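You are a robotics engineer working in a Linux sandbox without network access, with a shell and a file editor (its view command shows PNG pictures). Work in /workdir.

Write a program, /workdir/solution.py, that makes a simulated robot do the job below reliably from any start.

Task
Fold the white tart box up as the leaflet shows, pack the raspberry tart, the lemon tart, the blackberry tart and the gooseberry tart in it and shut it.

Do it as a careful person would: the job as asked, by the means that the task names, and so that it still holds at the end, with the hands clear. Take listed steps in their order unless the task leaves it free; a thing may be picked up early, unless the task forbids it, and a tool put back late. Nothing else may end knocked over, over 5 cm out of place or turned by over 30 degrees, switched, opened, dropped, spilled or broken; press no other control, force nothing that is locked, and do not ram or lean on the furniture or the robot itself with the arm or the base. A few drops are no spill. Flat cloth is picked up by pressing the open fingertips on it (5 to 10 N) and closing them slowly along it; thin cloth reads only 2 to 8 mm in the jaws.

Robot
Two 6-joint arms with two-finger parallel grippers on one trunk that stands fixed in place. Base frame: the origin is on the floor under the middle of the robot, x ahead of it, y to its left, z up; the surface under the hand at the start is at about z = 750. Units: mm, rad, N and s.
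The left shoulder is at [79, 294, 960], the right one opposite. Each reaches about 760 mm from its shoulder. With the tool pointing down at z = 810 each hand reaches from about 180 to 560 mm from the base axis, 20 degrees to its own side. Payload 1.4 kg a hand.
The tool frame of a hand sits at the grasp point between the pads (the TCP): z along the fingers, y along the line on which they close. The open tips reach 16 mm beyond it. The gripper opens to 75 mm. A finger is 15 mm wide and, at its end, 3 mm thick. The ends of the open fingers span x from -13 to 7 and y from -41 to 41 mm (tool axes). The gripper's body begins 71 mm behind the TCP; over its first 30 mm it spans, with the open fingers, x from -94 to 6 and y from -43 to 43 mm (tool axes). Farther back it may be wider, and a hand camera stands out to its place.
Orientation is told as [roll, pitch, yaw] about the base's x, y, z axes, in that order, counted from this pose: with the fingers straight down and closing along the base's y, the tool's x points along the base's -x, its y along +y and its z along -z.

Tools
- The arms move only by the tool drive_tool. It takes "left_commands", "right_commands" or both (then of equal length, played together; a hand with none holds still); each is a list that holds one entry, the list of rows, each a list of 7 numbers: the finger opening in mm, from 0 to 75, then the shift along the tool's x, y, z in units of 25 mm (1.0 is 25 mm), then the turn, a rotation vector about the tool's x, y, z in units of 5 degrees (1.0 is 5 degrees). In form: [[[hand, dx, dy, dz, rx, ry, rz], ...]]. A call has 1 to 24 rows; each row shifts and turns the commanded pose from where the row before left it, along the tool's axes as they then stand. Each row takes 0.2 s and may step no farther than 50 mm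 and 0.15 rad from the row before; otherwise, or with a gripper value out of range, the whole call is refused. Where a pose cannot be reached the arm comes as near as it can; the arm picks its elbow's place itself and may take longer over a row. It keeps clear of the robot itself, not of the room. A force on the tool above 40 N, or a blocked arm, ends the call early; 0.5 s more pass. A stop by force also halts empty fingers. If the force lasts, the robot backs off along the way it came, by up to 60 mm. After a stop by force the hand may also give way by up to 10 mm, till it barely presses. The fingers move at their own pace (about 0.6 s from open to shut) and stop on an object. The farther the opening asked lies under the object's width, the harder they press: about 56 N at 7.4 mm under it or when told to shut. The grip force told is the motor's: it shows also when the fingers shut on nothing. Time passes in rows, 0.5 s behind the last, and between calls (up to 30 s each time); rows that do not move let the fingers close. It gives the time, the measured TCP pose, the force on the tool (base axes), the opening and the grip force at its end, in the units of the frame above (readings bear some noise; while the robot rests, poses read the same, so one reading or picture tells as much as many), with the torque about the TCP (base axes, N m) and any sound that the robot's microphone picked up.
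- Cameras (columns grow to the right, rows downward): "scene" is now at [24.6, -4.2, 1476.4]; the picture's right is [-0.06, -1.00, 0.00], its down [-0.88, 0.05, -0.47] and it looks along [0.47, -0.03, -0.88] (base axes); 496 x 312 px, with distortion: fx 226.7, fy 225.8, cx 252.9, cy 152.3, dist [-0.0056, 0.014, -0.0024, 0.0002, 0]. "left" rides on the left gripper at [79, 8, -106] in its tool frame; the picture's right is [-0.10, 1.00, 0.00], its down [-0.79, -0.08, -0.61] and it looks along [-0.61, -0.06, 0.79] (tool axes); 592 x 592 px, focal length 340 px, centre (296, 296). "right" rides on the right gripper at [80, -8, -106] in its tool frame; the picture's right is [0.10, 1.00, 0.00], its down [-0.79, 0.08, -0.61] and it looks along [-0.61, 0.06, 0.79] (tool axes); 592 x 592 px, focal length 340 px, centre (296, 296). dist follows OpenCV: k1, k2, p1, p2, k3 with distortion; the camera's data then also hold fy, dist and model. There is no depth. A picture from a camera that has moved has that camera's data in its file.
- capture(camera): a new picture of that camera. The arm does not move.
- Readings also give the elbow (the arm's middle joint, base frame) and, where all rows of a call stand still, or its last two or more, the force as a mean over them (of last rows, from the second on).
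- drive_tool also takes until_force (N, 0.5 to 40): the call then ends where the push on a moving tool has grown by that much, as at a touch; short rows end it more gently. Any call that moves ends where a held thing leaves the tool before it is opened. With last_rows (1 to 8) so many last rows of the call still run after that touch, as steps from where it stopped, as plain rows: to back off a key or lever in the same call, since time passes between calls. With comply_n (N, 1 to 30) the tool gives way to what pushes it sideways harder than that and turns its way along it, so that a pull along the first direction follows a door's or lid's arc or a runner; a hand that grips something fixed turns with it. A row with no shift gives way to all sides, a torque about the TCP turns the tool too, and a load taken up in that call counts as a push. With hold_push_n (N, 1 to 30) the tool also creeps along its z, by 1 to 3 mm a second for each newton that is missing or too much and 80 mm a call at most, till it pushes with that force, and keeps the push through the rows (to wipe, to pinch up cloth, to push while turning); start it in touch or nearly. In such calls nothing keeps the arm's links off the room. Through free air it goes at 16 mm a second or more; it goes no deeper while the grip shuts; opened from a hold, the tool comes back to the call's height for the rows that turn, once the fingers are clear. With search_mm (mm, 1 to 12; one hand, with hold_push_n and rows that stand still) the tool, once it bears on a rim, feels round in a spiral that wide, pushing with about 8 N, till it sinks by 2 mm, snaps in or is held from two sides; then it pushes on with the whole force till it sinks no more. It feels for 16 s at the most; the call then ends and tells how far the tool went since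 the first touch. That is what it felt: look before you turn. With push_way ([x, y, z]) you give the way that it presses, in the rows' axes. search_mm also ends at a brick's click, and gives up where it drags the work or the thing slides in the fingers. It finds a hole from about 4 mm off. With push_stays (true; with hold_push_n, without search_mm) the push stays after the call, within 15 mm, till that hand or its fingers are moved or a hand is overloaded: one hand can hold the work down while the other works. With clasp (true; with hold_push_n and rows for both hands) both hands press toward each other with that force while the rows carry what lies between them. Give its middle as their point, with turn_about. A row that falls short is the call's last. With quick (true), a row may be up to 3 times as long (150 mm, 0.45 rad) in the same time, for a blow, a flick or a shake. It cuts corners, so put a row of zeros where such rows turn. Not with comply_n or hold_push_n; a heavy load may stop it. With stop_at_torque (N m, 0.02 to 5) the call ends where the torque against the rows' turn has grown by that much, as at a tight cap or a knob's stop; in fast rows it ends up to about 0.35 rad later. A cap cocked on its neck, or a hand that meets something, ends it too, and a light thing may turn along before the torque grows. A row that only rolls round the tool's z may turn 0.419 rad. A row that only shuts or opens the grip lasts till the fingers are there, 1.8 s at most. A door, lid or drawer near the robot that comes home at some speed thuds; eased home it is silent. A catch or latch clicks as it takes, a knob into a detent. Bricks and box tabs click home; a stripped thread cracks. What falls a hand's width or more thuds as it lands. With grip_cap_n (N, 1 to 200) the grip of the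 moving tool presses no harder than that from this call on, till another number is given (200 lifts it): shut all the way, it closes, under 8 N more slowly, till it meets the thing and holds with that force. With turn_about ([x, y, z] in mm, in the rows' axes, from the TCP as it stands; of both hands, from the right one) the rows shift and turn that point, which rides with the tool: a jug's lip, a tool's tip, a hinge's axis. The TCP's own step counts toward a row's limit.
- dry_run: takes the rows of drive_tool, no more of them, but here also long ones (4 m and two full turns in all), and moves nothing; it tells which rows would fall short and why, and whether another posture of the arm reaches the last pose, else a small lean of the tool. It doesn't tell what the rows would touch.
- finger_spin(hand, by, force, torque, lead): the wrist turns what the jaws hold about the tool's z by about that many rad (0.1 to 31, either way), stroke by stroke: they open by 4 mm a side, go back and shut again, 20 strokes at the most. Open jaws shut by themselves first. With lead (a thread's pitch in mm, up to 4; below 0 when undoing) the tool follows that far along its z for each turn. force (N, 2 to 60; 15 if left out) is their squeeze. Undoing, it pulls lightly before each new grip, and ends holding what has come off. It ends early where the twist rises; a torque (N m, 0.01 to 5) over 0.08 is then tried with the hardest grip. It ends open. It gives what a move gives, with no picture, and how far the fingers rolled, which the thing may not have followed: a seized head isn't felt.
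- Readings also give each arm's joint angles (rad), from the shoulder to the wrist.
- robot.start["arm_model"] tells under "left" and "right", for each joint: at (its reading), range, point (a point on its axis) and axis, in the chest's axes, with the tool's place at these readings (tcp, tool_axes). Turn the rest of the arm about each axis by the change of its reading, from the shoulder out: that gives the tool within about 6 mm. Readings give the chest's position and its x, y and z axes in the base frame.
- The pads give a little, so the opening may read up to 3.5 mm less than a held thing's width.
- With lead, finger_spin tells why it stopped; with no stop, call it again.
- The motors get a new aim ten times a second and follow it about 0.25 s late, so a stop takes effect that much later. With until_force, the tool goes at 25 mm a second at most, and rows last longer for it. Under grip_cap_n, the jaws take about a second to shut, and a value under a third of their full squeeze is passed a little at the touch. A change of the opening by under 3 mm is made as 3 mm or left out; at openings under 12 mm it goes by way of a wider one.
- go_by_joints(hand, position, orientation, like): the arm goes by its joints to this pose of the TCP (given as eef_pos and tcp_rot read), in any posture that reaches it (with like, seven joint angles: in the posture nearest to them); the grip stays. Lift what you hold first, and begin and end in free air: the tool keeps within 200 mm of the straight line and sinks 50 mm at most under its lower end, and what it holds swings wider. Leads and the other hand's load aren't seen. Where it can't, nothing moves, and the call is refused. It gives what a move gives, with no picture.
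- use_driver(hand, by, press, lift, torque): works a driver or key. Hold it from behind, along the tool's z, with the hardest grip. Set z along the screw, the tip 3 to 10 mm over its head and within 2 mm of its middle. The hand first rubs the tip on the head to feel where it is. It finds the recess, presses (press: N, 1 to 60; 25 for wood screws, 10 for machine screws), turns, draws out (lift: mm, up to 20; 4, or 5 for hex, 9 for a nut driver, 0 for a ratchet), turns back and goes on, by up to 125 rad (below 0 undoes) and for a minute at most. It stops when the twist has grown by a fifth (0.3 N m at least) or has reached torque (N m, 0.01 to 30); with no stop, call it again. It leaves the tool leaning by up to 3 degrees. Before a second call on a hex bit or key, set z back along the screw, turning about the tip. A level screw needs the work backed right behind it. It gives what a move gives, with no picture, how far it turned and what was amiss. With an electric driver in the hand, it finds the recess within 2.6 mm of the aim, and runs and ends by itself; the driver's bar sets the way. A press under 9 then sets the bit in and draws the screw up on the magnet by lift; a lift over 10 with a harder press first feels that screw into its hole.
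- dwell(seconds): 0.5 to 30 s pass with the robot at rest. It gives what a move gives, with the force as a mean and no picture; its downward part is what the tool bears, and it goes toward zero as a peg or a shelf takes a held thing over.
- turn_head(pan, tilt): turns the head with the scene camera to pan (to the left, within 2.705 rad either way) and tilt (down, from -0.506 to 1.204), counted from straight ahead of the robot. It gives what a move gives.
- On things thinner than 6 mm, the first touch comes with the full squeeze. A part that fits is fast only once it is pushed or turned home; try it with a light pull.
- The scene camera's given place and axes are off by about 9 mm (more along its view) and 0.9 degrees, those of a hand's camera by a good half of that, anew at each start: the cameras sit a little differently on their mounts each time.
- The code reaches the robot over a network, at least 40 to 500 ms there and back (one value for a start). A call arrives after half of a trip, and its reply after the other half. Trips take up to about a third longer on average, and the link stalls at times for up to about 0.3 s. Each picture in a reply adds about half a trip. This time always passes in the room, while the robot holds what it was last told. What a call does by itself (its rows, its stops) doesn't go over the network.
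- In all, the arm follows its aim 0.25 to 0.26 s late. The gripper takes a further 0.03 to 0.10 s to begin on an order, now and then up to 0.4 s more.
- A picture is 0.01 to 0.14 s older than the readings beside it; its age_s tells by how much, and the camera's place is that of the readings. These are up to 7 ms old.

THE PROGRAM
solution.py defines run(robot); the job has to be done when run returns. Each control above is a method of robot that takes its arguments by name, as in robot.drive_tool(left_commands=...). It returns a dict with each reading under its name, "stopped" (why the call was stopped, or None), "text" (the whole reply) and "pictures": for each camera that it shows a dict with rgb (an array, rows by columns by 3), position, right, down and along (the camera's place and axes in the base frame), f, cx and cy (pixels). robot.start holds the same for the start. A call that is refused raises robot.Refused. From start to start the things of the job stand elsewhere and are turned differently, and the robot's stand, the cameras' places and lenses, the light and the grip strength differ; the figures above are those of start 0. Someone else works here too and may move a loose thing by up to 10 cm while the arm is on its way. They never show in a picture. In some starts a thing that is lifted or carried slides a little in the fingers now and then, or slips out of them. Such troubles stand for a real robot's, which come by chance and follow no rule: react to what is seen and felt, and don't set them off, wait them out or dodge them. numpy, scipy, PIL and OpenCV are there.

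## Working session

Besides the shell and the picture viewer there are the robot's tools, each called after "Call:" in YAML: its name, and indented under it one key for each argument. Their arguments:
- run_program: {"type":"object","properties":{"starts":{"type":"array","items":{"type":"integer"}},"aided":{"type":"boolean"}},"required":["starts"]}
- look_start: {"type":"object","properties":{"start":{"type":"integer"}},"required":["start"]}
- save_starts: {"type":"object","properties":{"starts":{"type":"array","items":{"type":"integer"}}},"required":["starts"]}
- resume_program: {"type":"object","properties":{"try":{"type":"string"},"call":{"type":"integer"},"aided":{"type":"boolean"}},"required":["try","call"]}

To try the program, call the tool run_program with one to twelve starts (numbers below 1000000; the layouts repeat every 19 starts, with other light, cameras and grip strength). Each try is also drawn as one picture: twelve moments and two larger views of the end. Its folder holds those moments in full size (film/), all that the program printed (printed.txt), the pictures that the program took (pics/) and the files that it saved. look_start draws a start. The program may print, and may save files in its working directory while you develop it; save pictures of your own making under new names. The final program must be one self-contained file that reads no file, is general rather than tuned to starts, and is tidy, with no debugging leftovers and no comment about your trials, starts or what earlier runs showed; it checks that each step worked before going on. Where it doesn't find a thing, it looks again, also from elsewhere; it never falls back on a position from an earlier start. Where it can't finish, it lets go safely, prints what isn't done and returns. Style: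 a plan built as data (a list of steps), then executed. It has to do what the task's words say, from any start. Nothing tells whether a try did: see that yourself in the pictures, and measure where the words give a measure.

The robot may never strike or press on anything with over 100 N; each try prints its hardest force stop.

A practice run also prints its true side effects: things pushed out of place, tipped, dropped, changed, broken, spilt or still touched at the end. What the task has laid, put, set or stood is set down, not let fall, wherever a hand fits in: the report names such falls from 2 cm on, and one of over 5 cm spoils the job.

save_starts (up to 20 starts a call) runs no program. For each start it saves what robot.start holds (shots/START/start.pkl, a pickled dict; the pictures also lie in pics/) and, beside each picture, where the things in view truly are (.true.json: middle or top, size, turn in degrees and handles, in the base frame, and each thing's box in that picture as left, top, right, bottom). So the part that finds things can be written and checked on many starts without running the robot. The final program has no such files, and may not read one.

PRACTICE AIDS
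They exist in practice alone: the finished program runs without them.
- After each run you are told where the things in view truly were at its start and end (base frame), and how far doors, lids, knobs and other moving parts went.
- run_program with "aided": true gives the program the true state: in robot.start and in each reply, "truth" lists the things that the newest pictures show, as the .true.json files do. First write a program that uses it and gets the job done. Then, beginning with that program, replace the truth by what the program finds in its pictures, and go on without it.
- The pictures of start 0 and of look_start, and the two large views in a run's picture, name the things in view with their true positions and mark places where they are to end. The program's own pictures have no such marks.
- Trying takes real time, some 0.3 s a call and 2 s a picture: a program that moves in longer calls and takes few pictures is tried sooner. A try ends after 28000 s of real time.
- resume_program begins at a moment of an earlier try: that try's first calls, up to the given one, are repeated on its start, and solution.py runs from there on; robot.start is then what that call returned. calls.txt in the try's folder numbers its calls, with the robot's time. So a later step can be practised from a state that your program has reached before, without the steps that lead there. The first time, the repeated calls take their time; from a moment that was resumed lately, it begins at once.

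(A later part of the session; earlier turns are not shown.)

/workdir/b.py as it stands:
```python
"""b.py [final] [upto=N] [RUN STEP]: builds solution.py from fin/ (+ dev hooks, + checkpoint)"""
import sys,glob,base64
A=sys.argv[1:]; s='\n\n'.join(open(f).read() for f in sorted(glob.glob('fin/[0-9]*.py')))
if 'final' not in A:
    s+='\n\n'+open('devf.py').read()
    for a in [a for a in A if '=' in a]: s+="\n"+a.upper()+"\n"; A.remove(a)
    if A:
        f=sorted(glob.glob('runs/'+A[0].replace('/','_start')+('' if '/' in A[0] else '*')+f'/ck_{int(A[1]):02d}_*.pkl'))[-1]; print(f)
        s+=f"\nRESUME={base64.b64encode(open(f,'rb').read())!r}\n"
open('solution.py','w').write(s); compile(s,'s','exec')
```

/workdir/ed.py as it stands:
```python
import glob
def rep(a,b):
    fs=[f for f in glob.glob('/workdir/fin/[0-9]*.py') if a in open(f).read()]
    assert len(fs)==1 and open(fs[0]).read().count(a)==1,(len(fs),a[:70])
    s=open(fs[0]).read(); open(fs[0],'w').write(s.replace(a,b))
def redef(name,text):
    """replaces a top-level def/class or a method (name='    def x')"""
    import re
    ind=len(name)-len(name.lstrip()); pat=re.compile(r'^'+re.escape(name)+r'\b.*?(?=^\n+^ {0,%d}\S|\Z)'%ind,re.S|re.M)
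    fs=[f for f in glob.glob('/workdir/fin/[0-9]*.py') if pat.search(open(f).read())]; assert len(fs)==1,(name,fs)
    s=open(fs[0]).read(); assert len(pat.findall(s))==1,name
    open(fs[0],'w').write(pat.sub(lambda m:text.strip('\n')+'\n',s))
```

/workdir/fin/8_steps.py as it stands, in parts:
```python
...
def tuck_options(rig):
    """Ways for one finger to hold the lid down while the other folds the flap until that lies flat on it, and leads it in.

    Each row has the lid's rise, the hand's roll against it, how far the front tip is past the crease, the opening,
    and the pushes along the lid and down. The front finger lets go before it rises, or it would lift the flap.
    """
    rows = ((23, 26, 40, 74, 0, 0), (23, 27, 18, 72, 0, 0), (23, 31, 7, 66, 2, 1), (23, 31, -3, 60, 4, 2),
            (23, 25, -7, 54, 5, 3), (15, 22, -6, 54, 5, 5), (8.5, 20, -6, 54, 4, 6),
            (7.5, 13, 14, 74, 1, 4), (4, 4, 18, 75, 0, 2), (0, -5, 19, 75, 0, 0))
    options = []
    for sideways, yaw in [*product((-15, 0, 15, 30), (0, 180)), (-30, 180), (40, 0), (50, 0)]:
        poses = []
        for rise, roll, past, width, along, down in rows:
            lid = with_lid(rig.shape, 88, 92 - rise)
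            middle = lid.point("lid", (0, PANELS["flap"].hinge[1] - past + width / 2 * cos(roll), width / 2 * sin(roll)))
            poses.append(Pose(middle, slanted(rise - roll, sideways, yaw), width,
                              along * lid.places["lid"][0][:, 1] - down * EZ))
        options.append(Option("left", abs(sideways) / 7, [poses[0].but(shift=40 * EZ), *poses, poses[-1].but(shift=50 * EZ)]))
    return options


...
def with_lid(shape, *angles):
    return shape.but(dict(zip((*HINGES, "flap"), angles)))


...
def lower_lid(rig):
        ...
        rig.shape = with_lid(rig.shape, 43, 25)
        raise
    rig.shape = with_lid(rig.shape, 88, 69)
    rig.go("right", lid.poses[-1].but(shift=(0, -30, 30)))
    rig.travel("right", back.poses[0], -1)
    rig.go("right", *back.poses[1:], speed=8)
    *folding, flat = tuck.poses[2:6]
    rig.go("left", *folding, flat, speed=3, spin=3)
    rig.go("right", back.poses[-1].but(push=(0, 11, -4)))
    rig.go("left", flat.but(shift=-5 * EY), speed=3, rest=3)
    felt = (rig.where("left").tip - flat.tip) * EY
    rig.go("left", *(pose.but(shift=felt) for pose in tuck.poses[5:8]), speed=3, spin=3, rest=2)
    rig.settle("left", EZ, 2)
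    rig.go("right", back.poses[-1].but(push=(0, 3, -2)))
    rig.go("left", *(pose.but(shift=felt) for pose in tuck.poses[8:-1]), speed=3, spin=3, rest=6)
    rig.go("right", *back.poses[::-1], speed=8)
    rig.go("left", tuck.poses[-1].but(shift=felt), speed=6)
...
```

Call:
resume_program:
  try: "118_start48"
  call: 522
  aided: true

```text
start 48: the program ran to its end; ended at 1508 s after 49 calls; force stops 0; side effects: none; picture: runs/125_start48/film.png
truly, at the start (base frame, mm): white tart box middle [380.0, -71.0, 751.0], turned 178.0 degrees; raspberry tart middle [383.0, 230.0, 763.0], turned -15.0 degrees; white tart box inside top [380.0, -73.0, 753.0], turned 178.0 degrees; lemon tart middle [466.0, 207.0, 763.0], turned -15.0 degrees; blackberry tart middle [405.0, 313.0, 763.0], turned -15.0 degrees; gooseberry tart middle [488.0, 291.0, 763.0], turned -15.0 degrees; white tart box right side middle [269.0, -67.0, 751.0], turned to 0.0 degrees (shut 90.0, open 0.0); white tart box right front ear middle [273.0, 50.0, 751.0], turned to -0.0 degrees (shut 90.0, open 0.0); small baking sheet middle [435.0, 260.0, 755.0], turned -15.0 degrees; white tart box inner wall middle [386.0, 100.0, 751.0], turned to 0.0 degrees (shut 90.0, open 0.0); white tart box front wall middle [384.0, 45.0, 751.0], turned to -0.0 degrees (shut 90.0, open 0.0); white tart box right back ear middle [264.0, -183.0, 751.0], turned to 0.0 degrees (shut 90.0, open 0.0); white tart box wall top middle [385.0, 73.0, 751.0], turned to -0.0 degrees (shut 90.0, open 0.0); white tart box back wall middle [375.0, -187.0, 751.0], turned to -0.0 degrees (shut 90.0, open 0.0); white tart box left side middle [491.0, -76.0, 751.0], turned to 0.0 degrees (shut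 90.0, open 0.0); white tart box left front ear middle [495.0, 42.0, 751.0], turned to -0.0 degrees (shut 90.0, open 0.0)
truly, at the end (base frame, mm): white tart box middle [411.0, 58.0, 751.0], turned 175.0 degrees; raspberry tart middle [445.0, -6.0, 762.0], turned -17.0 degrees; white tart box inside top [411.0, 56.0, 753.0], turned 175.0 degrees; lemon tart middle [372.0, 0.0, 762.0], turned 11.0 degrees; blackberry tart middle [440.0, 47.0, 762.0], turned -104.0 degrees; gooseberry tart middle [373.0, 53.0, 762.0], turned -2.0 degrees; white tart box right lid wing middle [324.0, -13.0, 871.0], turned to 96.6 degrees (shut 90.0, open 0.0); white tart box lid flap middle [406.0, 4.0, 957.0], turned to 70.3 degrees (shut 90.0, open 0.0); white tart box lid middle [402.0, -40.0, 873.0], turned to 55.3 degrees (shut 90.0, open 0.0); white tart box right side middle [325.0, 66.0, 776.0], turned to 90.4 degrees (shut 90.0, open 0.0); white tart box right back ear middle [344.0, -26.0, 776.0], turned to 87.6 degrees (shut 90.0, open 0.0); white tart box back wall middle [401.0, -49.0, 771.0], turned to 50.9 degrees (shut 90.0, open 0.0); white tart box left lid wing middle [483.0, -28.0, 871.0], turned to 98.3 degrees (shut 90.0, open 0.0); white tart box wall top middle [419.0, 146.0, 801.0], turned to 80.4 degrees (shut 90.0, open 0.0); white tart box inner wall middle [419.0, 142.0, 777.0], turned to 98.6 degrees (shut 90.0, open 0.0); white tart box front wall middle [420.0, 149.0, 776.0], turned to 89.5 degrees (shut 90.0, open 0.0)
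truly, parts that move: white tart box right side turns from 90 (shut) to 0 (open) degrees: 0 at the start, 0 to 90.4 on the way, 90.4 at the end; white tart box right front ear turns from 90 (shut) to 0 (open) degrees: -0 at the start, -0 to 89.6 on the way, 89.6 at the end; white tart box inner wall turns from 90 (shut) to 0 (open) degrees: 0 at the start, 0 to 98.7 on the way, 98.6 at the end; white tart box front wall turns from 90 (shut) to 0 (open) degrees: -0 at the start, -0 to 89.5 on the way, 89.5 at the end; white tart box right back ear turns from 90 (shut) to 0 (open) degrees: 0 at the start, 0 to 90 on the way, 87.6 at the end; white tart box wall top turns from 90 (shut) to 0 (open) degrees: -0 at the start, -0 to 80.4 on the way, 80.4 at the end; white tart box back wall turns from 90 (shut) to 0 (open) degrees: -0 at the start, -0 to 90.5 on the way, 50.9 at the end; white tart box left side turns from 90 (shut) to 0 (open) degrees: 0 at the start, 0 to 90.7 on the way, 90.7 at the end
shut the lid: the flap is not inside the front wall
```

```bash
cd /workdir && ./TL 125_start48 28
```

```text
 #546 r g[-16,-42,125] e[6,-1,5] w0.0 G44 F[-1,0,-3] B[397,-81,-2] BW90 FL64 FWg99 LID68 NW98
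 #547 r g[0,-130,78] e[1,-2,-1] w50.1 G0 F[-5,2,1] B[397,-81,-2] BW90 FL64 FWg99 LID68 NW98
 #548 r g[0,-95,48] e[-1,-1,-1] w50.1 G0 F[4,-2,-2] B[397,-81,-2] BW90 FL64 FWg99 LID68 NW98
 #549 l g[0,55,92] e[0,0,1] w74.6 G1 F[-3,6,1] B[397,-81,-2] BW90 FL70 FWg99 LID70 NW98
 #550 l g[0,48,89] e[-1,1,-3] w67.5 G0 F[4,0,0] B[396,-81,-2] BW90 FL89 FWg99 LID73 NW98
 #551 l g[0,41,87] e[-2,-1,-2] w59.4 G2 F[-2,6,2] B[396,-81,-2] BW88 FL115 FWg99 LID74 NW98
 #552 l g[0,37,90] e[0,-4,3] w55.7 G11 F[-3,14,10] B[398,-84,-3] BW85 FL119 FWg99 LID74 NW98
 #553 r g[0,-95,48] e[0,-6,-7] w50.1 G0 F[1,-14,0] B[398,-84,-3] BW85 FL119 FWg99 LID73 NW98
 #554 l g[0,32,90] e[-1,1,5] w55.7 G11 F[-4,16,12] B[398,-84,-3] BW85 FL119 FWg99 LID72 NW98
 #555 l g[0,32,90] e[-1,0,5] w55.7 G11 F[5,8,16] B[398,-84,-3] BW85 FL119 FWg99 LID72 NW98
 #556 l g[0,38,72] e[-2,-1,7] w56.0 G13 F[2,12,19] B[397,-84,-3] BW86 FL119 FWg99 LID78 NW98
 #557 l g[0,40,57] e[-1,-4,7] w56.5 G16 F[4,12,17] B[397,-85,-3]z763 BW87 FL118 FWg99 LID91 NW98
 #558 l g[0,40,57] e[-2,-4,4] w56.6 G16 F[2,17,24] B[397,-85,-3]z762 BW87 FL118 FWg99 LID91 NW98
 #559 l g[0,40,57] e[-2,-3,2] w56.6 G17 F[1,19,26] B[397,-85,-3]z761 BW87 FL118 FWg99 LID91 NW98
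 #560 r g[0,-95,48] e[1,-12,-12] w50.1 G0 F[1,-8,0] B[398,-89,-3]z760 BW87 FL118 FWg99 LID91 NW97
 #561 l g[0,49,57] e[2,-19,0] w73.9 G0 F[-3,8,10] B[398,-87,-3]z759 BW87 FL115 FW89 FWg99 LID91 NW97
 #562 l g[0,52,53] e[1,-24,8] w73.9 G0 F[-3,11,21] B[399,-87,-4]z764 BW87 FL115 FW89 FWg99 LID91 NW97
 #563 l g[0,53,48] e[-1,-27,12] w73.9 G1 F[-1,11,26] B[399,-88,-4]z769 BW87 FL114 FW89 FWg99 LID91 NW97
 #564 r g[0,-130,78] e[0,-1,0] w50.1 G0 F[4,-2,-2] B[399,-89,-4]z769 BW87 FL114 FW89 FWg98 LID91 NW97
 #565 l g[0,53,98] e[1,-6,-8] w73.9 G0 F[1,-1,-2] B[396,-58,-3]z783 BW87 FL114 FWg98 LID91 NW97
 #566 l g[-179,475,180] e[2,-1,-1] w73.9 G0 F[3,0,1] B[411,58,-5] BW51 FL70 FWg98 LID55 NW97
 #567 r g[-166,-325,180] e[0,2,-1] w75.0 G0 F[3,-1,1] B[411,58,-5] BW51 FL70 FWg98 LID55 NW97
 #570 l g[-177,-71,205] e[-2,0,-1] w73.9 G0 F[-1,5,-2] B[411,58,-5] BW51 FL70 FWg98 LID55 NW97
= #571 hand r14 share0.93 len1388 moved[-2,2,-1] err[8,6,0] cam[0,0,-2] BW=50/51 LID=56/55
* see_lid [50,56,66] B[411,58,-5] BW51 FL70 FWg98 LID55 NW97
!! shut the lid: the flap is not inside the front wall
!! CRASH 
== end #571 t1508 B[411,58,-5] BW51 FL70 FWg98 LID55 NW97
```

```bash
cd /workdir && python3 - <<'E'
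from ed import *
rep("""    rows = ((23, 26, 40, 74, 0, 0), (23, 27, 18, 72, 0, 0), (23, 31, 7, 66, 2, 1), (23, 31, -3, 60, 4, 2),
            (23, 25, -7, 54, 5, 3), (15, 22, -6, 54, 5, 5), (8.5, 20, -6, 54, 4, 6),
            (7.5, 13, 14, 74, 1, 4), (4, 4, 18, 75, 0, 2), (0, -5, 19, 75, 0, 0))""",
"""    rows = ((23, 21, 40, 74, 0, 0), (23, 21, 16, 72, 0, 0), (23, 24, 5, 64, 2, 1), (23, 25, -4, 58, 4, 2),
            (23, 25, -8, 55, 5, 2), (15, 24, -5, 58, 4, 3), (9, 22, -3, 58, 3, 4),
            (8, 14, 14, 74, 1, 3), (4, 4, 18, 75, 0, 2), (0, -5, 19, 75, 0, 0))""")
rep("push=(0, 11, -4)", "push=(0, 11, -2)")
E
python3 b.py pre=1 split=3 tries=1 dz=-7 dy=-4 118/48 20
```

```text
runs/118_start48/ck_20_522.pkl
```

Call:
resume_program:
  try: "118_start48"
  call: 522
  aided: true

```text
start 48: the program ran to its end; ended at 1538 s after 56 calls; force stops 0; side effects: none; picture: runs/126_start48/film.png
truly, at the start (base frame, mm): white tart box middle [380.0, -71.0, 751.0], turned 178.0 degrees; raspberry tart middle [383.0, 230.0, 763.0], turned -15.0 degrees; white tart box inside top [380.0, -73.0, 753.0], turned 178.0 degrees; lemon tart middle [466.0, 207.0, 763.0], turned -15.0 degrees; blackberry tart middle [405.0, 313.0, 763.0], turned -15.0 degrees; gooseberry tart middle [488.0, 291.0, 763.0], turned -15.0 degrees; white tart box right side middle [269.0, -67.0, 751.0], turned to 0.0 degrees (shut 90.0, open 0.0); white tart box right front ear middle [273.0, 50.0, 751.0], turned to -0.0 degrees (shut 90.0, open 0.0); small baking sheet middle [435.0, 260.0, 755.0], turned -15.0 degrees; white tart box inner wall middle [386.0, 100.0, 751.0], turned to 0.0 degrees (shut 90.0, open 0.0); white tart box front wall middle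 [384.0, 45.0, 751.0], turned to -0.0 degrees (shut 90.0, open 0.0); white tart box right back ear middle [264.0, -183.0, 751.0], turned to 0.0 degrees (shut 90.0, open 0.0); white tart box wall top middle [385.0, 73.0, 751.0], turned to -0.0 degrees (shut 90.0, open 0.0); white tart box back wall middle [375.0, -187.0, 751.0], turned to -0.0 degrees (shut 90.0, open 0.0); white tart box left side middle [491.0, -76.0, 751.0], turned to 0.0 degrees (shut 90.0, open 0.0); white tart box left front ear middle [495.0, 42.0, 751.0], turned to -0.0 degrees (shut 90.0, open 0.0)
truly, at the end (base frame, mm): small baking sheet middle [435.0, 260.0, 755.0], turned -15.0 degrees; white tart box right back ear middle [332.0, -157.0, 776.0], turned to 89.5 degrees (shut 90.0, open 0.0); white tart box back wall middle [391.0, -164.0, 776.0], turned to 87.6 degrees (shut 90.0, open 0.0); white tart box right lid wing middle [316.0, -72.0, 778.0], turned to 98.0 degrees (shut 90.0, open 0.0); white tart box right side middle [309.0, -68.0, 776.0], turned to 90.4 degrees (shut 90.0, open 0.0); white tart box lid middle [395.0, -78.0, 797.0], turned to 94.6 degrees (shut 90.0, open 0.0); white tart box wall top middle [399.0, 17.0, 801.0], turned to 81.4 degrees (shut 90.0, open 0.0); white tart box front wall middle [399.0, 20.0, 776.0], turned to 89.5 degrees (shut 90.0, open 0.0); white tart box left side middle [481.0, -75.0, 776.0], turned to 90.7 degrees (shut 90.0, open 0.0)
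truly, parts that move: white tart box right side turns from 90 (shut) to 0 (open) degrees: 0 at the start, 0 to 90.4 on the way, 90.4 at the end; white tart box right front ear turns from 90 (shut) to 0 (open) degrees: -0 at the start, -0 to 89.6 on the way, 89.6 at the end; white tart box inner wall turns from 90 (shut) to 0 (open) degrees: 0 at the start, 0 to 98.7 on the way, 97.7 at the end; white tart box front wall turns from 90 (shut) to 0 (open) degrees: -0 at the start, -0 to 89.5 on the way, 89.5 at the end; white tart box right back ear turns from 90 (shut) to 0 (open) degrees: 0 at the start, 0 to 90 on the way, 89.5 at the end; white tart box wall top turns from 90 (shut) to 0 (open) degrees: -0 at the start, -0 to 81.4 on the way, 81.4 at the end; white tart box back wall turns from 90 (shut) to 0 (open) degrees: -0 at the start, -0 to 90.5 on the way, 87.6 at the end; white tart box left side turns from 90 (shut) to 0 (open) degrees: 0 at the start, 0 to 90.7 on the way, 90.7 at the end
The box is folded, packed and shut.
```

```bash
cd /workdir && grep -A19 "r g\[0,-95,48\]" runs/126_start48/log.txt | head -19 > /tmp/x; mkdir -p runs/_x; cp /tmp/x runs/_x/log.txt; ./TL _x 19
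```

```text
 #548 r g[0,-95,48] e[-2,-1,-2] w50.1 G0 F[5,-2,-3] B[394,-79,-2] BW90 FL64 FWg99 LID68 NW98
 #549 l g[0,50,94] e[-1,2,1] w74.4 G0 F[-5,8,0] B[394,-79,-2] BW89 FL65 FWg99 LID71 NW98
 #550 l g[0,44,91] e[-1,4,-2] w63.7 G1 F[5,-4,2] B[394,-79,-2] BW88 FL82 FWg99 LID75 NW98
 #551 l g[0,38,90] e[-2,3,-2] w58.4 G8 F[6,0,5] B[394,-80,-2] BW86 FL107 FWg99 LID77 NW98
 #552 l g[0,36,89] e[-1,4,-1] w56.2 G4 F[-3,10,3] B[395,-83,-2] BW86 FL108 FWg99 LID77 NW98
 #553 r g[0,-95,48] e[-1,-4,-6] w50.1 G0 F[2,-14,-3] B[395,-82,-2] BW88 FL108 FWg99 LID75 NW98
 #554 l g[0,31,89] e[-2,10,1] w56.2 G4 F[-4,16,5] B[395,-82,-2] BW88 FL108 FWg99 LID74 NW98
 #555 l g[0,41,89] e[-2,4,-1] w56.2 G5 F[5,1,6] B[394,-82,-2] BW90 FL108 FWg99 LID72 NW98
 #556 l g[0,47,70] e[-2,3,-1] w56.3 G5 F[5,2,5] B[394,-80,-2] BW90 FL106 FWg99 LID80 NW98
 #557 l g[0,51,57] e[-2,3,0] w56.2 G5 F[3,1,6] B[394,-79,-2] BW90 FL106 FWg99 LID86 NW98
 #558 r g[0,-95,48] e[-1,0,-2] w50.1 G0 F[0,-3,-2] B[394,-79,-2] BW90 FL105 FWg99 LID87 NW98
 #559 l g[0,59,57] e[0,-9,0] w74.4 G0 F[-4,4,1] B[395,-75,-3] BW87 FL91 FWg99 LID89 NW98
 #560 l g[0,61,53] e[1,-10,1] w74.1 G0 F[-4,4,2] B[395,-75,-3] BW87 FL88 FWg99 LID92 NW98
 #561 l g[0,63,48] e[0,-8,3] w74.4 G0 F[-5,5,4] B[395,-71,-2] BW88 FL85 FWg99 LID95 NW98
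 #562 r g[0,-130,78] e[1,1,-1] w50.1 G0 F[-1,1,-2] B[395,-71,-2] BW88 FL85 FWg99 LID95 NW98
 #563 l g[0,63,98] e[-1,-2,-2] w74.4 G0 F[2,-1,-3] B[395,-71,-2] BW88 FL85 FWg99 LID95 NW98
 #564 l g[-176,474,180] e[1,-1,-1] w74.4 G0 F[4,0,1] B[395,-71,-2] BW88 FL85 FWg99 LID95 NW98
 #565 r g[-164,-326,180] e[-1,2,-2] w75.0 G0 F[3,-1,2] B[395,-71,-2] BW88 FL85 FWg99 LID95 NW98
 #567 r g[-108,-62,150] e[-2,0,-2] w75.0 G0 F[-1,-2,0] B[395,-71,-2] BW88 FL85 FWg99 LID95 NW98
```

```bash
cd /workdir && python3 b.py pre=1 split=3 tries=1 dz=7 dy=4 118/48 20
```

```text
runs/118_start48/ck_20_522.pkl
```

Call:
resume_program:
  try: "118_start48"
  call: 522
  aided: true

```text
start 48: the program ran to its end; ended at 1509 s after 49 calls; force stops 0; side effects: none; picture: runs/127_start48/film.png
truly, at the start (base frame, mm): white tart box middle [380.0, -71.0, 751.0], turned 178.0 degrees; raspberry tart middle [383.0, 230.0, 763.0], turned -15.0 degrees; white tart box inside top [380.0, -73.0, 753.0], turned 178.0 degrees; lemon tart middle [466.0, 207.0, 763.0], turned -15.0 degrees; blackberry tart middle [405.0, 313.0, 763.0], turned -15.0 degrees; gooseberry tart middle [488.0, 291.0, 763.0], turned -15.0 degrees; white tart box right side middle [269.0, -67.0, 751.0], turned to 0.0 degrees (shut 90.0, open 0.0); white tart box right front ear middle [273.0, 50.0, 751.0], turned to -0.0 degrees (shut 90.0, open 0.0); small baking sheet middle [435.0, 260.0, 755.0], turned -15.0 degrees; white tart box inner wall middle [386.0, 100.0, 751.0], turned to 0.0 degrees (shut 90.0, open 0.0); white tart box front wall middle [384.0, 45.0, 751.0], turned to -0.0 degrees (shut 90.0, open 0.0); white tart box right back ear middle [264.0, -183.0, 751.0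], turned to 0.0 degrees (shut 90.0, open 0.0); white tart box wall top middle [385.0, 73.0, 751.0], turned to -0.0 degrees (shut 90.0, open 0.0); white tart box back wall middle [375.0, -187.0, 751.0], turned to -0.0 degrees (shut 90.0, open 0.0); white tart box left side middle [491.0, -76.0, 751.0], turned to 0.0 degrees (shut 90.0, open 0.0); white tart box left front ear middle [495.0, 42.0, 751.0], turned to -0.0 degrees (shut 90.0, open 0.0)
truly, at the end (base frame, mm): white tart box middle [396.0, -72.0, 751.0], turned 178.0 degrees; raspberry tart middle [434.0, -110.0, 762.0], turned -14.0 degrees; white tart box inside top [396.0, -74.0, 753.0], turned 178.0 degrees; lemon tart middle [362.0, -104.0, 762.0], turned 14.0 degrees; blackberry tart middle [427.0, -42.0, 762.0], turned -100.0 degrees; gooseberry tart middle [360.0, -42.0, 762.0], turned 0.0 degrees; white tart box right lid wing middle [313.0, -159.0, 876.0], turned to 98.1 degrees (shut 90.0, open 0.0); white tart box lid flap middle [393.0, -147.0, 965.0], turned to 68.1 degrees (shut 90.0, open 0.0); white tart box lid middle [392.0, -180.0, 875.0], turned to 47.8 degrees (shut 90.0, open 0.0); white tart box right side middle [309.0, -69.0, 776.0], turned to 90.4 degrees (shut 90.0, open 0.0); white tart box right back ear middle [334.0, -160.0, 776.0], turned to 87.5 degrees (shut 90.0, open 0.0); white tart box back wall middle [392.0, -179.0, 771.0], turned to 51.4 degrees (shut 90.0, open 0.0); white tart box left lid wing middle [472.0, -164.0, 876.0], turned to 99.1 degrees (shut 90.0, open 0.0); white tart box wall top middle [398.0, 16.0, 801.0], turned to 83.4 degrees (shut 90.0, open 0.0); white tart box inner wall middle [398.0, 13.0, 777.0], turned to 95.7 degrees (shut 90.0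, open 0.0); white tart box front wall middle [399.0, 20.0, 776.0], turned to 89.5 degrees (shut 90.0, open 0.0)
truly, parts that move: white tart box right side turns from 90 (shut) to 0 (open) degrees: 0 at the start, 0 to 90.4 on the way, 90.4 at the end; white tart box right front ear turns from 90 (shut) to 0 (open) degrees: -0 at the start, -0 to 89.6 on the way, 89.6 at the end; white tart box inner wall turns from 90 (shut) to 0 (open) degrees: 0 at the start, 0 to 98.7 on the way, 95.7 at the end; white tart box front wall turns from 90 (shut) to 0 (open) degrees: -0 at the start, -0 to 89.5 on the way, 89.5 at the end; white tart box right back ear turns from 90 (shut) to 0 (open) degrees: 0 at the start, 0 to 90 on the way, 87.5 at the end; white tart box wall top turns from 90 (shut) to 0 (open) degrees: -0 at the start, -0 to 83.4 on the way, 83.4 at the end; white tart box back wall turns from 90 (shut) to 0 (open) degrees: -0 at the start, -0 to 90.5 on the way, 51.4 at the end; white tart box left side turns from 90 (shut) to 0 (open) degrees: 0 at the start, 0 to 90.7 on the way, 90.7 at the end
shut the lid: the flap is not inside the front wall
```

```bash
cd /workdir && grep -A19 "r g\[0,-95,48\]" runs/127_start48/log.txt | head -19 > runs/_x/log.txt; ./TL _x 19
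```

```text
 #549 r g[0,-95,48] e[-2,0,-1] w49.9 G0 F[1,-2,2] B[396,-79,-2] BW90 FL65 FWg99 LID65 NW98
 #550 l g[0,58,108] e[0,-1,1] w74.4 G0 F[-5,6,0] B[396,-79,-2] BW90 FL65 FWg99 LID64 NW98
 #551 l g[0,52,105] e[-1,-2,-3] w64.5 G0 F[6,-4,1] B[396,-79,-3] BW89 FL83 FWg99 LID67 NW98
 #552 l g[0,46,104] e[-2,-4,-2] w57.9 G1 F[-3,6,1] B[396,-79,-3] BW88 FL105 FWg99 LID68 NW98
 #553 l g[0,44,103] e[-2,-5,-2] w55.4 G2 F[-5,11,1] B[396,-79,-3] BW87 FL116 FWg99 LID69 NW98
 #554 r g[0,-95,48] e[0,7,2] w50.1 G0 F[-1,-10,2] B[396,-77,-2] BW90 FL116 FWg99 LID66 NW98
 #555 l g[0,39,103] e[-3,4,-2] w55.5 G4 F[-5,14,1] B[396,-76,-2] BW90 FL115 FWg99 LID65 NW98
 #556 l g[0,43,103] e[-3,1,-3] w55.5 G3 F[7,1,4] B[396,-76,-2] BW90 FL115 FWg99 LID66 NW98
 #557 l g[0,49,84] e[-3,2,-4] w58.9 G3 F[5,-1,2] B[396,-74,-2] BW90 FL112 FWg99 LID74 NW98
 #558 l g[0,53,71] e[-3,1,-3] w59.0 G3 F[4,2,4] B[396,-74,-2] BW90 FL112 FWg99 LID80 NW98
 #559 l g[0,53,71] e[-3,2,-2] w58.9 G2 F[6,-1,1] B[395,-73,-2] BW90 FL112 FWg99 LID80 NW98
 #560 l g[0,53,71] e[-4,2,-1] w58.9 G2 F[4,0,-1] B[395,-73,-2] BW90 FL112 FWg99 LID79 NW98
 #561 r g[0,-95,48] e[1,13,5] w50.1 G1 F[-3,-1,7] B[395,-73,-2] BW88 FL110 FWg99 LID82 NW98
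 #562 l g[0,61,71] e[-2,-7,3] w73.9 G0 F[-4,3,1] B[395,-73,-2] BW87 FL89 FWg99 LID80 NW98
 #563 l g[0,63,67] e[-2,-9,8] w73.9 G0 F[-3,5,10] B[395,-73,-2] BW86 FL88 FWg99 LID80 NW98
 #564 l g[0,65,62] e[-2,-10,14] w73.8 G0 F[-4,4,17] B[395,-73,-2] BW86 FL88 FW89 FWg99 LID80 NW98
 #565 r g[0,-130,78] e[1,1,-1] w50.1 G0 F[1,1,-3] B[396,-73,-2] BW86 FL88 FW89 FWg99 LID80 NW98
 #566 l g[0,65,112] e[0,-3,2] w73.9 G0 F[3,-2,-1] B[396,-72,-2] BW84 FL68 FWg99 LID69 NW98
 #567 l g[-178,473,180] e[2,0,-1] w73.9 G0 F[4,0,1] B[396,-72,-2] BW51 FL68 FWg99 LID48 NW98
```

```bash
cd /workdir && python3 - <<'E'
from ed import *
rep("""(15, 24, -5, 58, 4, 3), (9, 22, -3, 58, 3, 4),
            (8, 14, 14, 74, 1, 3), (4, 4, 18, 75, 0, 2), (0, -5, 19, 75, 0, 0))""",
"""(15, 24, -5, 58, 4, 3), (8, 22, -3, 58, 3, 4),
            (5.5, 14, 14, 74, 1, 3), (3, 4, 18, 75, 0, 2), (0, -5, 19, 75, 0, 0))""")
rep("""        for rise, roll, past, width, along, down in rows:
            lid = with_lid(rig.shape, 88, 92 - rise)
""","""        for rise, roll, past, width, along, down in rows:
            rise = rise if rise > 20 else max(rise - 1.5 * (rig.attempt % 3), 0)
            lid = with_lid(rig.shape, 88, 92 - rise)
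""")
rep("push=(0, 11, -2)", "push=(0, 11, -3)")
E
for s in 55 52; do echo == $s; grep -n -B7 -A6 "cannot reach" runs/118_start$s/log.txt | cut -c1-130 | head -40; done; sed -n 405,704p fin/8_steps.py
```

```text
== 55
346- #316 r g[87,-19,80] e[2,0,2] w55.5 G0 F[0,-3,1] B[533,-154,-87] BW33 FBe87 FFe90 FS91 FW90 FWg90 IW99 NBe87 NFe90 NS90 NW89 W
347-= #317 hand r25 share0.99 len740 moved[-4,4,0] err[1,13,1] cam[0,0,3]
348- #318 r g[87,0,28] e[0,1,2] w55.5 G0 F[0,-7,1] B[533,-154,-87] BW33 FBe87 FFe90 FS91 FW90 FWg90 IW99 NBe87 NFe90 NS90 NW89 WT8
349- #319 r g[86,0,28] e[-1,2,2] w1.9 G52 F[1,4,4] B[533,-153,-87] BW33 FBe87 FFe90 FS91 FW90 FWg90 IW99 NBe87 NFe90 NS90 NW89 WT8
350- #320 r g[62,59,28] e[0,3,3] w1.9 G52 F[1,-9,0] B[519,-175,-28] BW33 FBe87 FFe90 FS91 FW90 FWg90 IW99 NBe87 NFe90 NS90 NW89 WT
351- #321 r g[87,0,28] e[-3,-4,-6] w1.9 G52 F[0,-1,4] B[519,-175,-27]z754 BW33 FBe87 FFe90 FS91 FW90 FWg90 IW99 NBe87 NFe90 NS90 N
352- #321 r g[87,0,28] e[-3,-4,-6] w1.9 G52 F[0,-1,4] B[519,-175,-27]z754 BW33 FBe87 FFe90 FS91 FW90 FWg90 IW99 NBe87 NFe90 NS90 N
353:!! press the near wing in: the right hand cannot reach far enough
354- #322 r g[85,-4,23] e[0,-1,-1] w60.3 G0 F[0,0,-1] B[518,-175,-27] BW33 FBe87 FFe90 FS91 FW90 FWg90 IW99 NBe87 NFe90 NS90 NW89 
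355- #322 r g[85,-4,23] e[0,-1,-1] w60.3 G0 F[0,0,-1] B[518,-175,-27] BW33 FBe87 FFe90 FS91 FW90 FWg90 IW99 NBe87 NFe90 NS90 NW89 
356- #324 r g[-155,-343,180] e[-1,0,1] w75.1 G0 F[2,0,1] B[518,-175,-27] BW33 FBe87 FFe90 FS91 FW90 FWg90 IW99 NBe87 NFe90 NS90 NW
357-= #325 scene r140 share0.88 len1904 moved[3,-2,1] err[5,13,2] cam[0,0,0] NW=86/89
358- #326 r g[-41,-208,174] e[0,1,1] w75.1 G0 F[-4,-3,-1] B[518,-175,-27] BW33 FBe87 FFe90 FS91 FW90 FWg90 IW99 NBe87 NFe90 NS90 N
359-= #327 hand r20 share0.97 len840 moved[0,-1,0] err[5,12,2] cam[0,0,2] NW=89/89
== 52
489-= #446 hand r15 share0.93 len168 moved[-2,-10,0] err[3,-14,0] cam[0,1,3]
490- #447 l g[35,-38,41] e[-2,2,-6] w47.8 G2 F[7,-8,-2] B[384,-129,-1] BW34 FBe88 FFe90 FL54 FS91 FW90 FWg99 IW99 LID-2 NBe88 NFe9
491- #448 l g[35,-38,19] e[-1,2,-1] w47.8 G2 F[1,0,2] B[384,-129,-1] BW34 FBe88 FFe90 FL54 FS91 FW90 FWg99 IW99 LID-2 NBe88 NFe90 
492- #449 l g[35,-38,11] e[0,0,1] w47.6 G1 F[3,-2,5] B[384,-129,-1] BW34 FBe88 FFe90 FL54 FS91 FW90 FWg99 IW99 LID-2 NBe88 NFe90 N
493- #450 l g[35,-38,11] e[0,0,1] w61.7 G0 F[1,-1,1] B[384,-129,-1] BW34 FBe88 FFe90 FL54 FS91 FW90 FWg99 IW99 LID-2 NBe88 NFe90 N
494- #450 l g[35,-38,11] e[0,0,1] w61.7 G0 F[1,-1,1] B[384,-129,-1] BW34 FBe88 FFe90 FL54 FS91 FW90 FWg99 IW99 LID-2 NBe88 NFe90 N
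495- #451 dwell B[384,-129,-1] BW34 FBe88 FFe90 FL54 FS91 FW90 FWg99 IW99 LID-2 NBe88 NFe90 NS91 NW88 WT80
496:!! pack the raspberry tart: the left hand cannot reach far enough
497- #452 l g[34,-38,12] e[1,-2,2] w74.6 G0 F[-4,6,2] B[384,-129,-1] BW34 FBe88 FFe90 FL54 FS91 FW90 FWg99 IW99 LID-2 NBe88 NFe90 
498- #453 l g[24,-19,77] e[1,0,-3] w74.6 G0 F[1,-3,-3] B[384,-129,-1] BW34 FBe88 FFe90 FL54 FS91 FW90 FWg99 IW99 LID-2 NBe88 NFe90
499- #455 l g[-163,541,180] e[1,0,1] w74.6 G0 F[3,1,1] B[384,-129,-1] BW34 FBe88 FFe90 FL54 FS91 FW90 FWg99 IW99 LID-2 NBe88 NFe90
500-= #456 scene r140 share0.94 len2044 moved[1,13,0] err[3,-1,0] cam[0,0,0]
501- #457 r g[-104,-60,113] e[-5,2,0] w75.0 G0 F[0,0,2] B[384,-129,-1] BW34 FBe88 FFe90 FL54 FS91 FW90 FWg99 IW99 LID-2 NBe88 NFe9
502-= #458 hand r20 share0.99 len936 moved[1,-3,1] err[4,-5,1] cam[0,0,0]


def fold_flap(rig, name, top, hint):
    """Takes a wing or the flap by its faces, in the air, and turns it to the angle top."""
    shape, options = rig.shape, []
    toward_flap = np.sign(PANELS[name].axis @ -EY)
    alongs = [toward_flap * along for along in (-30, -5, 20, 40)] if toward_flap else (-45, 0, 45)
    candidates = grips(name, alongs, range(-60, 61, 12), 18)
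    for ahead, raised in product((0, 15, 30), (-8, 0, 15, 30)):
        first = shape.but({name: shape[name] + ahead})
        last = shape.but({name: top + 4, "back wall": shape["back wall"] + raised})
        stages = [first, blend(first, last, 0.5), last, shape.but({name: max(rest_after(top) + 3, first[name])})]
        options += grip_options(shape, candidates, stages, 72, ahead / 8 + abs(raised) / 6)
    arrange(rig, [options], hint, 0.015, BASE)
    option = choose(rig, options)
    grip, stages = option.detail
    rig.park("left")
    take(rig, option)
    lead(rig, "right", grip, stages[0], stages[2], 5)
    rig.pause(8)
    lead(rig, "right", grip, stages[2], stages[3], 7)
    leave(rig, "right", grip.on(stages[3]), 30)
    rig.shape = rig.shape.but({name: rest_after(top)})
    rig.inspect({name: (0, max(rest_after(top), shape[name]) + 14)})


def bend_wing(rig, name):
    """Bends a wing as far as one hold allows; the near one needs two holds."""
    if name == "near wing" and rig.shape[name] < 48:
        fold_flap(rig, name, 116, (410, -170, 12))
    else:
        fold_flap(rig, name, 148, (410, -150, -70))


def laying_flat(shape, pinch):
    """The way of open jaws that come down astride a wing and lay the lid on the table."""
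    low, inner_tip, flat = pinch.pose(WING_PIN, 0, 75), pinch.pose(WING_PIN, 0, 0).tip, lid_laid_flat(shape)
    poses = [low.but(shift=blend(shape, flat, share).point("lid", inner_tip) - inner_tip) for share in (0, 0.4, 0.7, 1)]
    return [poses[0].but(shift=62 * EZ), poses[0].but(shift=12 * EZ)] + poses


def pressing(pinch, angle, press=12):
    """The jaws' way as they fold a wing flat. Its edge keeps sliding toward the finger's tip, or it would lock there."""
    overlaps = (62, 78, 90, 105, 122), (36, 38, 31.5, 23, 16)
    spans = [pinch.span(WING_PIN, now, np.interp(now, *overlaps)) for now in np.linspace(angle, 122, 7)]
    spans += [pinch.span(WING_PIN, now, 0, 26) for now in (137, 149, 161, 172)]
    return [pinch.pose(WING_PIN, max(roll, 3), width, press=press - 3 * (width < 44))
            for roll, width in [(3, 75), (spans[0][0], 75)] + spans]


def rocking_options(rig, grip):
    """Ways to raise the lid by its wing. With the lid flat the box rocks onto its back wall, and it may stay so."""
    standing, options = rig.shape.but({grip.name: 99}), []
    stages = [blend(lid_laid_flat(standing), standing, share) for share in np.linspace(0, 1, 5)]
    for lean in range(-36, 37, 6):
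        poses = [Grip(grip.name, grip.along, 10, lean, grip.flip).on(stage) for stage in stages]
        if stages[0].gap(poses[0].but(width=40).balls()[12:], [grip.name]) > 5:
            options.append(Option("right", abs(lean - grip.lean) / 6, poses + [poses[-1].back(55)]))
    return options


def press_wing(rig, name):
    """One finger pins the lid to the table; the other leads the wing nearly flat onto it, so that it stays in."""
    for least in (48, 70):
        if rig.shape[name] < least:
            bend_wing(rig, name)
    options, flat, angle = [], lid_laid_flat(rig.shape), min(rig.shape[name], 90)
    for grip in grips(name, (-25, 0, 25), range(-24, 25, 12)):
        pinch = Pinch(grip)
        poses = laying_flat(rig.shape, pinch)[:3] + pressing(pinch, angle - 4)
        gap = min(shape.gap(np.array([pose.balls()[12:] for pose in part]), [name]).min()
                  for shape, part in ((rig.shape, poses[:3]), (flat, poses[3:])))
        if gap > 3:
            options.append(Option("right", abs(grip.along) / 12 + abs(grip.lean) / 6 + max(0, 12 - gap) / 2, poses, pinch))
    hint, ground = (400, -110, -10), np.r_[BASE, [PANELS[name].hinge * [0.8, 1.1, 0]]]
    rocks = rocking_options(rig, choose(rig, options, [Frame(*hint)]).detail.grip)
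    arrange(rig, [options, rocks], hint, 0.01, ground)
    hand, _, poses, pinch = choose(rig, options)
    rocking = choose(rig, rocking_options(rig, pinch.grip)).poses
    rig.park(OTHER[hand])
    rig.travel(hand, poses[0])
    down = laying_flat(rig.expect_box(hand), pinch)
    rig.go(hand, *down[:2], speed=10, rest=1, cap=200)
    rig.settle(hand)
    low, unsure = down[-1].but(shift=6 * EZ), {}
    with suppress(Trouble):
        rig.go(hand, *down[2:-1], low.but(shift=6 * EZ), speed=8)
        free = rig.miss(hand)[2]
        rig.go(hand, down[-1], pressing(pinch, angle, 5)[0], speed=3, rest=2)
        higher = np.clip(rig.miss(hand)[2] - free - 1, -2, 7)
        path = [pose.but(shift=higher * EZ) for pose in pressing(pinch, angle - 4)]
        rig.go(hand, *path, speed=2, spin=2)
        rig.pause(7)
        angle, unsure = 97, {name: (0, 116)}
        rig.go(hand, *path[:0:-1], speed=4, spin=5)
    rig.go(hand, low, speed=4, spin=5)
    rig.go(hand, rocking[0].but(width=40), speed=8, spin=5)
    rig.go(hand, rocking[0].but(width=20), rocking[0], rest=3)
    rig.go(hand, *rocking[1:-1], speed=8, spin=4)
    leave(rig, hand, rocking[-2])
    rig.shape = rig.shape.but({name: angle - 1})
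    rig.inspect(unsure)


# ---------------------------------------------------------------- the tarts

SLOTS = {"raspberry": (34, -36), "lemon": (-34, -36), "blackberry": (34, 32), "gooseberry": (-34, 32)}
TART_LEANS = (0, 10, 20, 28, 36)
TART_GRIP, TART_JAWS = 3.2, 43  # The jaws stop at this force, and in any case at this opening.
OVER_WALL, SHUTTING_PLACE = 67, (410, -130, 0)


def at_tart(middle, yaw, lean, width):
    """The fingers on both sides of a tart's rim."""
    rotation = attitude(yaw, lean)
    return Pose(np.r_[middle[:2], RIM] + rotation @ [3, 0, 10], rotation, width)


def tart_options(rig, middle, others, width):
    """Ways to stand round a tart, clear of the card and of the other tarts; the details are the leans."""
    choices = list(product(range(0, 360, 15), TART_LEANS))
    poses = [at_tart(middle, yaw, lean, width) for yaw, lean in choices]
    balls = np.array([pose.balls() for pose in poses])
    gaps = np.minimum(rig.shape.gap(balls + [0, 0, 5, 0]), rig.shape.gap(balls + [0, 0, 25, 0]))
    for other in others:
        beside_it = np.maximum(np.linalg.norm(balls[..., :2] - other[:2], axis=-1) - TART_RADIUS, 0)
        gaps = np.minimum(gaps, (np.hypot(beside_it, np.maximum(balls[..., 2] - RIM - 2, 0)) - balls[..., 3]).min(-1))
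    return [Option(hand, max(0, 9 - gap) + lean / 10, [pose.but(shift=OVER_WALL * EZ), pose], lean)
            for (_, lean), pose, gap in zip(choices, poses, gaps) for hand in HANDS if gap > -1]


def pick_options(rig, name):
    """Ways to take a tart where it is, each with all that speaks against it."""
    tarts = {other: rig.box.local(middle) for other, middle in rig.all_tarts().items()}
    middle = tarts.pop(name)
    options = tart_options(rig, middle, tarts.values(), 74) or tart_options(rig, middle, tarts.values(), 62)
    if not options:
        raise Trouble(f"there is no room round the {name} tart")
    outward = middle - rig.box.local(rig.sheet.origin)
    outward /= np.linalg.norm(outward[:2])
    high = rig.comfort([rig.box], [option._replace(poses=option.poses[:1]) for option in options], 5)[0]
    comfort = np.minimum(high, rig.comfort([rig.box], options, -30)[0])
    return [option._replace(cost=option.cost + AT_EASE - min(room, AT_EASE)
                            + 6 * abs(np.prod(outward @ option.poses[1].rotation @ [[0, 1], [1, 0], [0, 0]])))
            for option, room in zip(options, comfort)]


def place_options(rig, name, picks):
    """Ways to set a tart in its place, each burdened with the best way to take it with that hand and lean."""
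    others = [rig.packed.get(other, np.r_[SLOTS[other], RIM]) for other in SLOTS
              if other in rig.packed or list(SLOTS).index(other) < list(SLOTS).index(name)]
    shifts = plan_grid((0, 0), 8, 2, RIM).reshape(-1, 3)
    spots = shifts + np.r_[SLOTS[name], 0]
    crowding = sum(np.maximum(0, 66 - np.linalg.norm(spots - other, axis=1)) ** 2 for other in others)
    spot = spots[(crowding + 0.4 * (shifts ** 2).sum(1)).argmin()]
    burden = {(option.hand, option.detail): option.cost for option in sorted(picks, key=lambda option: -option.cost)}
    return [option._replace(cost=option.cost + burden[option.hand, option.detail])
            for option in tart_options(rig, spot, others, 62) if burden.get((option.hand, option.detail), np.inf) < 30]


def route(pick, place):
    """The way of a tart: low over the table, and just over the wall near the box."""
    poses = [pick.toward(place, share) for share in np.linspace(0, 1, 12)]
    return [pose.but(width=TART_JAWS, shift=EZ * np.interp(np.abs(pose.tip[:2]).max(), (140, 180), (OVER_WALL, 34)))
            for pose in poses]


def best_route(rig, name):
    picks = pick_options(rig, name)
    places = place_options(rig, name, picks)
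    if not places:
        raise Trouble(f"the {name} tart is out of reach")
    options = []
    for i in np.argsort(-rig.worth([rig.box], places)[0])[:12]:
        place = places[i]
        alike = sorted((pick for pick in picks if (pick.hand, pick.detail) == (place.hand, place.detail)),
                       key=lambda pick: pick.cost)[:8]
        for pick in alike:
            way = route(pick.poses[1], place.poses[1])
            turning = np.linalg.norm(rotvec(way[0].rotation.T @ way[-1].rotation))
            gap = rig.shape.gap(np.array([pose.but(width=55).balls() for pose in way])).min()
            options.append(Option(place.hand, place.cost + pick.cost - alike[0].cost + turning + 2 * max(0, 12 - gap),
                                  way + place.poses[1:], (pick.poses[1], place.poses[1])))
    return options[rig.worth([rig.box], options, -20)[0].argmax()]


def spot_tarts(rig, hand, near):
    """The tarts that a hand's camera sees about this point, in the box frame as that hand has it."""
    view, offset = rig.view(hand), rig.arms[hand].offset
    discs = [disc._replace(middle=disc.middle + offset)
             for disc in find_discs(view, rig.box.world(near) - offset, 130, TABLE + RIM - offset[2], 0.35)]
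    return {name: rig.box.local(middle) for name, middle in name_tarts(discs, rig.all_tarts()).items()}


def follow_tart(rig, hand, name):
    """Looks at a tart from above; says how far it is from where it was thought to be."""
    middle = rig.box.local(rig.tarts[name])
    seen = spot_tarts(rig, hand, middle).get(name)
    if seen is None:
        raise Trouble(f"the {name} tart is not where it should be")
    rig.tarts[name] = rig.box.world(seen)
    if np.abs(seen[:2] - SLOTS[name]).max() < 16:
        rig.packed[name] = seen
    return (seen - middle) * [1, 1, 0]


def holds_tart(rig, hand):
    return rig.width(hand) < 55 and (rig.width(hand) > TART_JAWS + 1.5 or rig.reply[hand + "_gripper_force"] > 1)


def make_ready(rig):
    """Slides the box to where the tarts can be set in and, if one place serves for both, the lid be shut."""
    find_tarts(rig, rig.survey())
    demands = [place_options(rig, name, pick_options(rig, name)) for name in FILLINGS if name not in rig.packed]
    demands = [options for options in demands if options]
    place = best_place(rig, demands + lid_demands(rig), SHUTTING_PLACE, 0.03, BASE)
    if min(rig.worth([place], options).max() for options in demands) < 5:
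        place = best_place(rig, demands, SHUTTING_PLACE, 0.02, BASE)
    bring(rig, place)


def pack(rig, name):
    """Takes a tart gently by its rim and sets it in its place in the box."""
    rig.tarts[name] = rig.all_tarts()[name]
    rig.packed.pop(name, None)
    find_tarts(rig, rig.survey())
    rig.inspect({})
    hand, _, _, (pick, place) = best_route(rig, name)
    rig.park(OTHER[hand])
    rig.travel(hand, pick.but(shift=(OVER_WALL + 15) * EZ))
    for height, most in ((50, 25), (24, 12)):
        shift = follow_tart(rig, hand, name)
        if name in rig.packed:
            return
        if np.linalg.norm(shift) > most:
            raise Trouble(f"the {name} tart has moved")
        pick = pick.but(shift=shift)
        rig.go(hand, pick.but(shift=height * EZ), speed=10, rest=1)
    rig.settle(hand, within=3)
    rig.go(hand, pick, speed=6, rest=1)
    rig.go(hand, pick.but(width=pick.width - 6), rest=1, cap=TART_GRIP)
    rig.go(hand, pick.but(width=TART_JAWS), rest=14)
    if not holds_tart(rig, hand):
        raise Trouble(f"the {name} tart is not in the jaws")
    carry_tart(rig, hand, name, pick, place)
    follow_tart(rig, hand, name)
    if name not in rig.packed:
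        raise Trouble(f"the {name} tart is not in its place")


def carry_tart(rig, hand, name, pick, place):
    """Takes the tart in the jaws to the box; if that goes wrong while it is still held, it is put back."""
    arm, way, box = rig.arms[hand], route(pick, place), rig.box
    arm.holding = True
    try:
        rig.go(hand, way[0], speed=7)
        rig.go(hand, *way, speed=16, spin=5, rest=1)
        if not rig.glance(hand):
            lookout = choose(rig, [Option(hand, -rise / 3, [pose.but(shift=rise * EZ)])
                                   for pose in way[:-4:-1] for rise in (20, 55)]).poses[0]
            rig.go(hand, lookout, speed=12, rest=1)
            rig.sight(hand, 110, 25)
            rig.go(hand, lookout, way[-1], speed=12)
        set_down(rig, hand, place)
    except Trouble:
        rig.pause(2)
        if arm.holding and holds_tart(rig, hand):
            way = [pose.seen_from(rig.box, box) for pose in way]
            reached = np.argmin([np.linalg.norm(pose.tip - rig.goal(hand).tip) for pose in way])
            rig.go(hand, *way[reached::-1], speed=16, spin=5)
            set_down(rig, hand, pick.seen_from(rig.box, box))
        raise
    finally:
        rig.tarts[name] = rig.box.world(np.r_[rig.goal(hand).tip[:2], RIM])


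def set_down(rig, hand, pose):
    """Lowers the tart in the jaws to this pose, lets it go and rises."""
    held = pose.but(width=TART_JAWS)
    rig.go(hand, held.but(shift=(rig.goal(hand).tip[2] - pose.tip[2]) * EZ), held.but(shift=30 * EZ), speed=8, rest=1)
    rig.settle(hand, within=4)
    rig.go(hand, held.but(shift=8 * EZ), speed=6)
    rig.arms[hand].holding = False
    rig.go(hand, held, speed=3, rest=2)
    rig.go(hand, pose.but(width=62), rest=8)
    rig.go(hand, pose.but(width=62, shift=(OVER_WALL + 15) * EZ), speed=10, rest=1, cap=200)


def check_tarts(rig):
    """Looks into the box once more; a tart that is not seen in its place is seen to."""
    rig.inspect({})
    lookouts = [Option(hand, lean / 10, [at_tart(np.zeros(2), yaw, lean, 75).but(shift=130 * EZ)])
                for hand, yaw, lean in product(HANDS, range(0, 360, 30), TART_LEANS)]
    hand, _, (pose,), _ = choose(rig, [option for option in lookouts if rig.shape.gap(option.poses[0].balls()) > 25])
    rig.park(OTHER[hand])
    rig.travel(hand, pose)
    seen = spot_tarts(rig, hand, np.zeros(3))
    for name in FILLINGS:
        if name not in seen or np.abs(seen[name][:2] - SLOTS[name]).max() > 20:
            pack(rig, name)
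```

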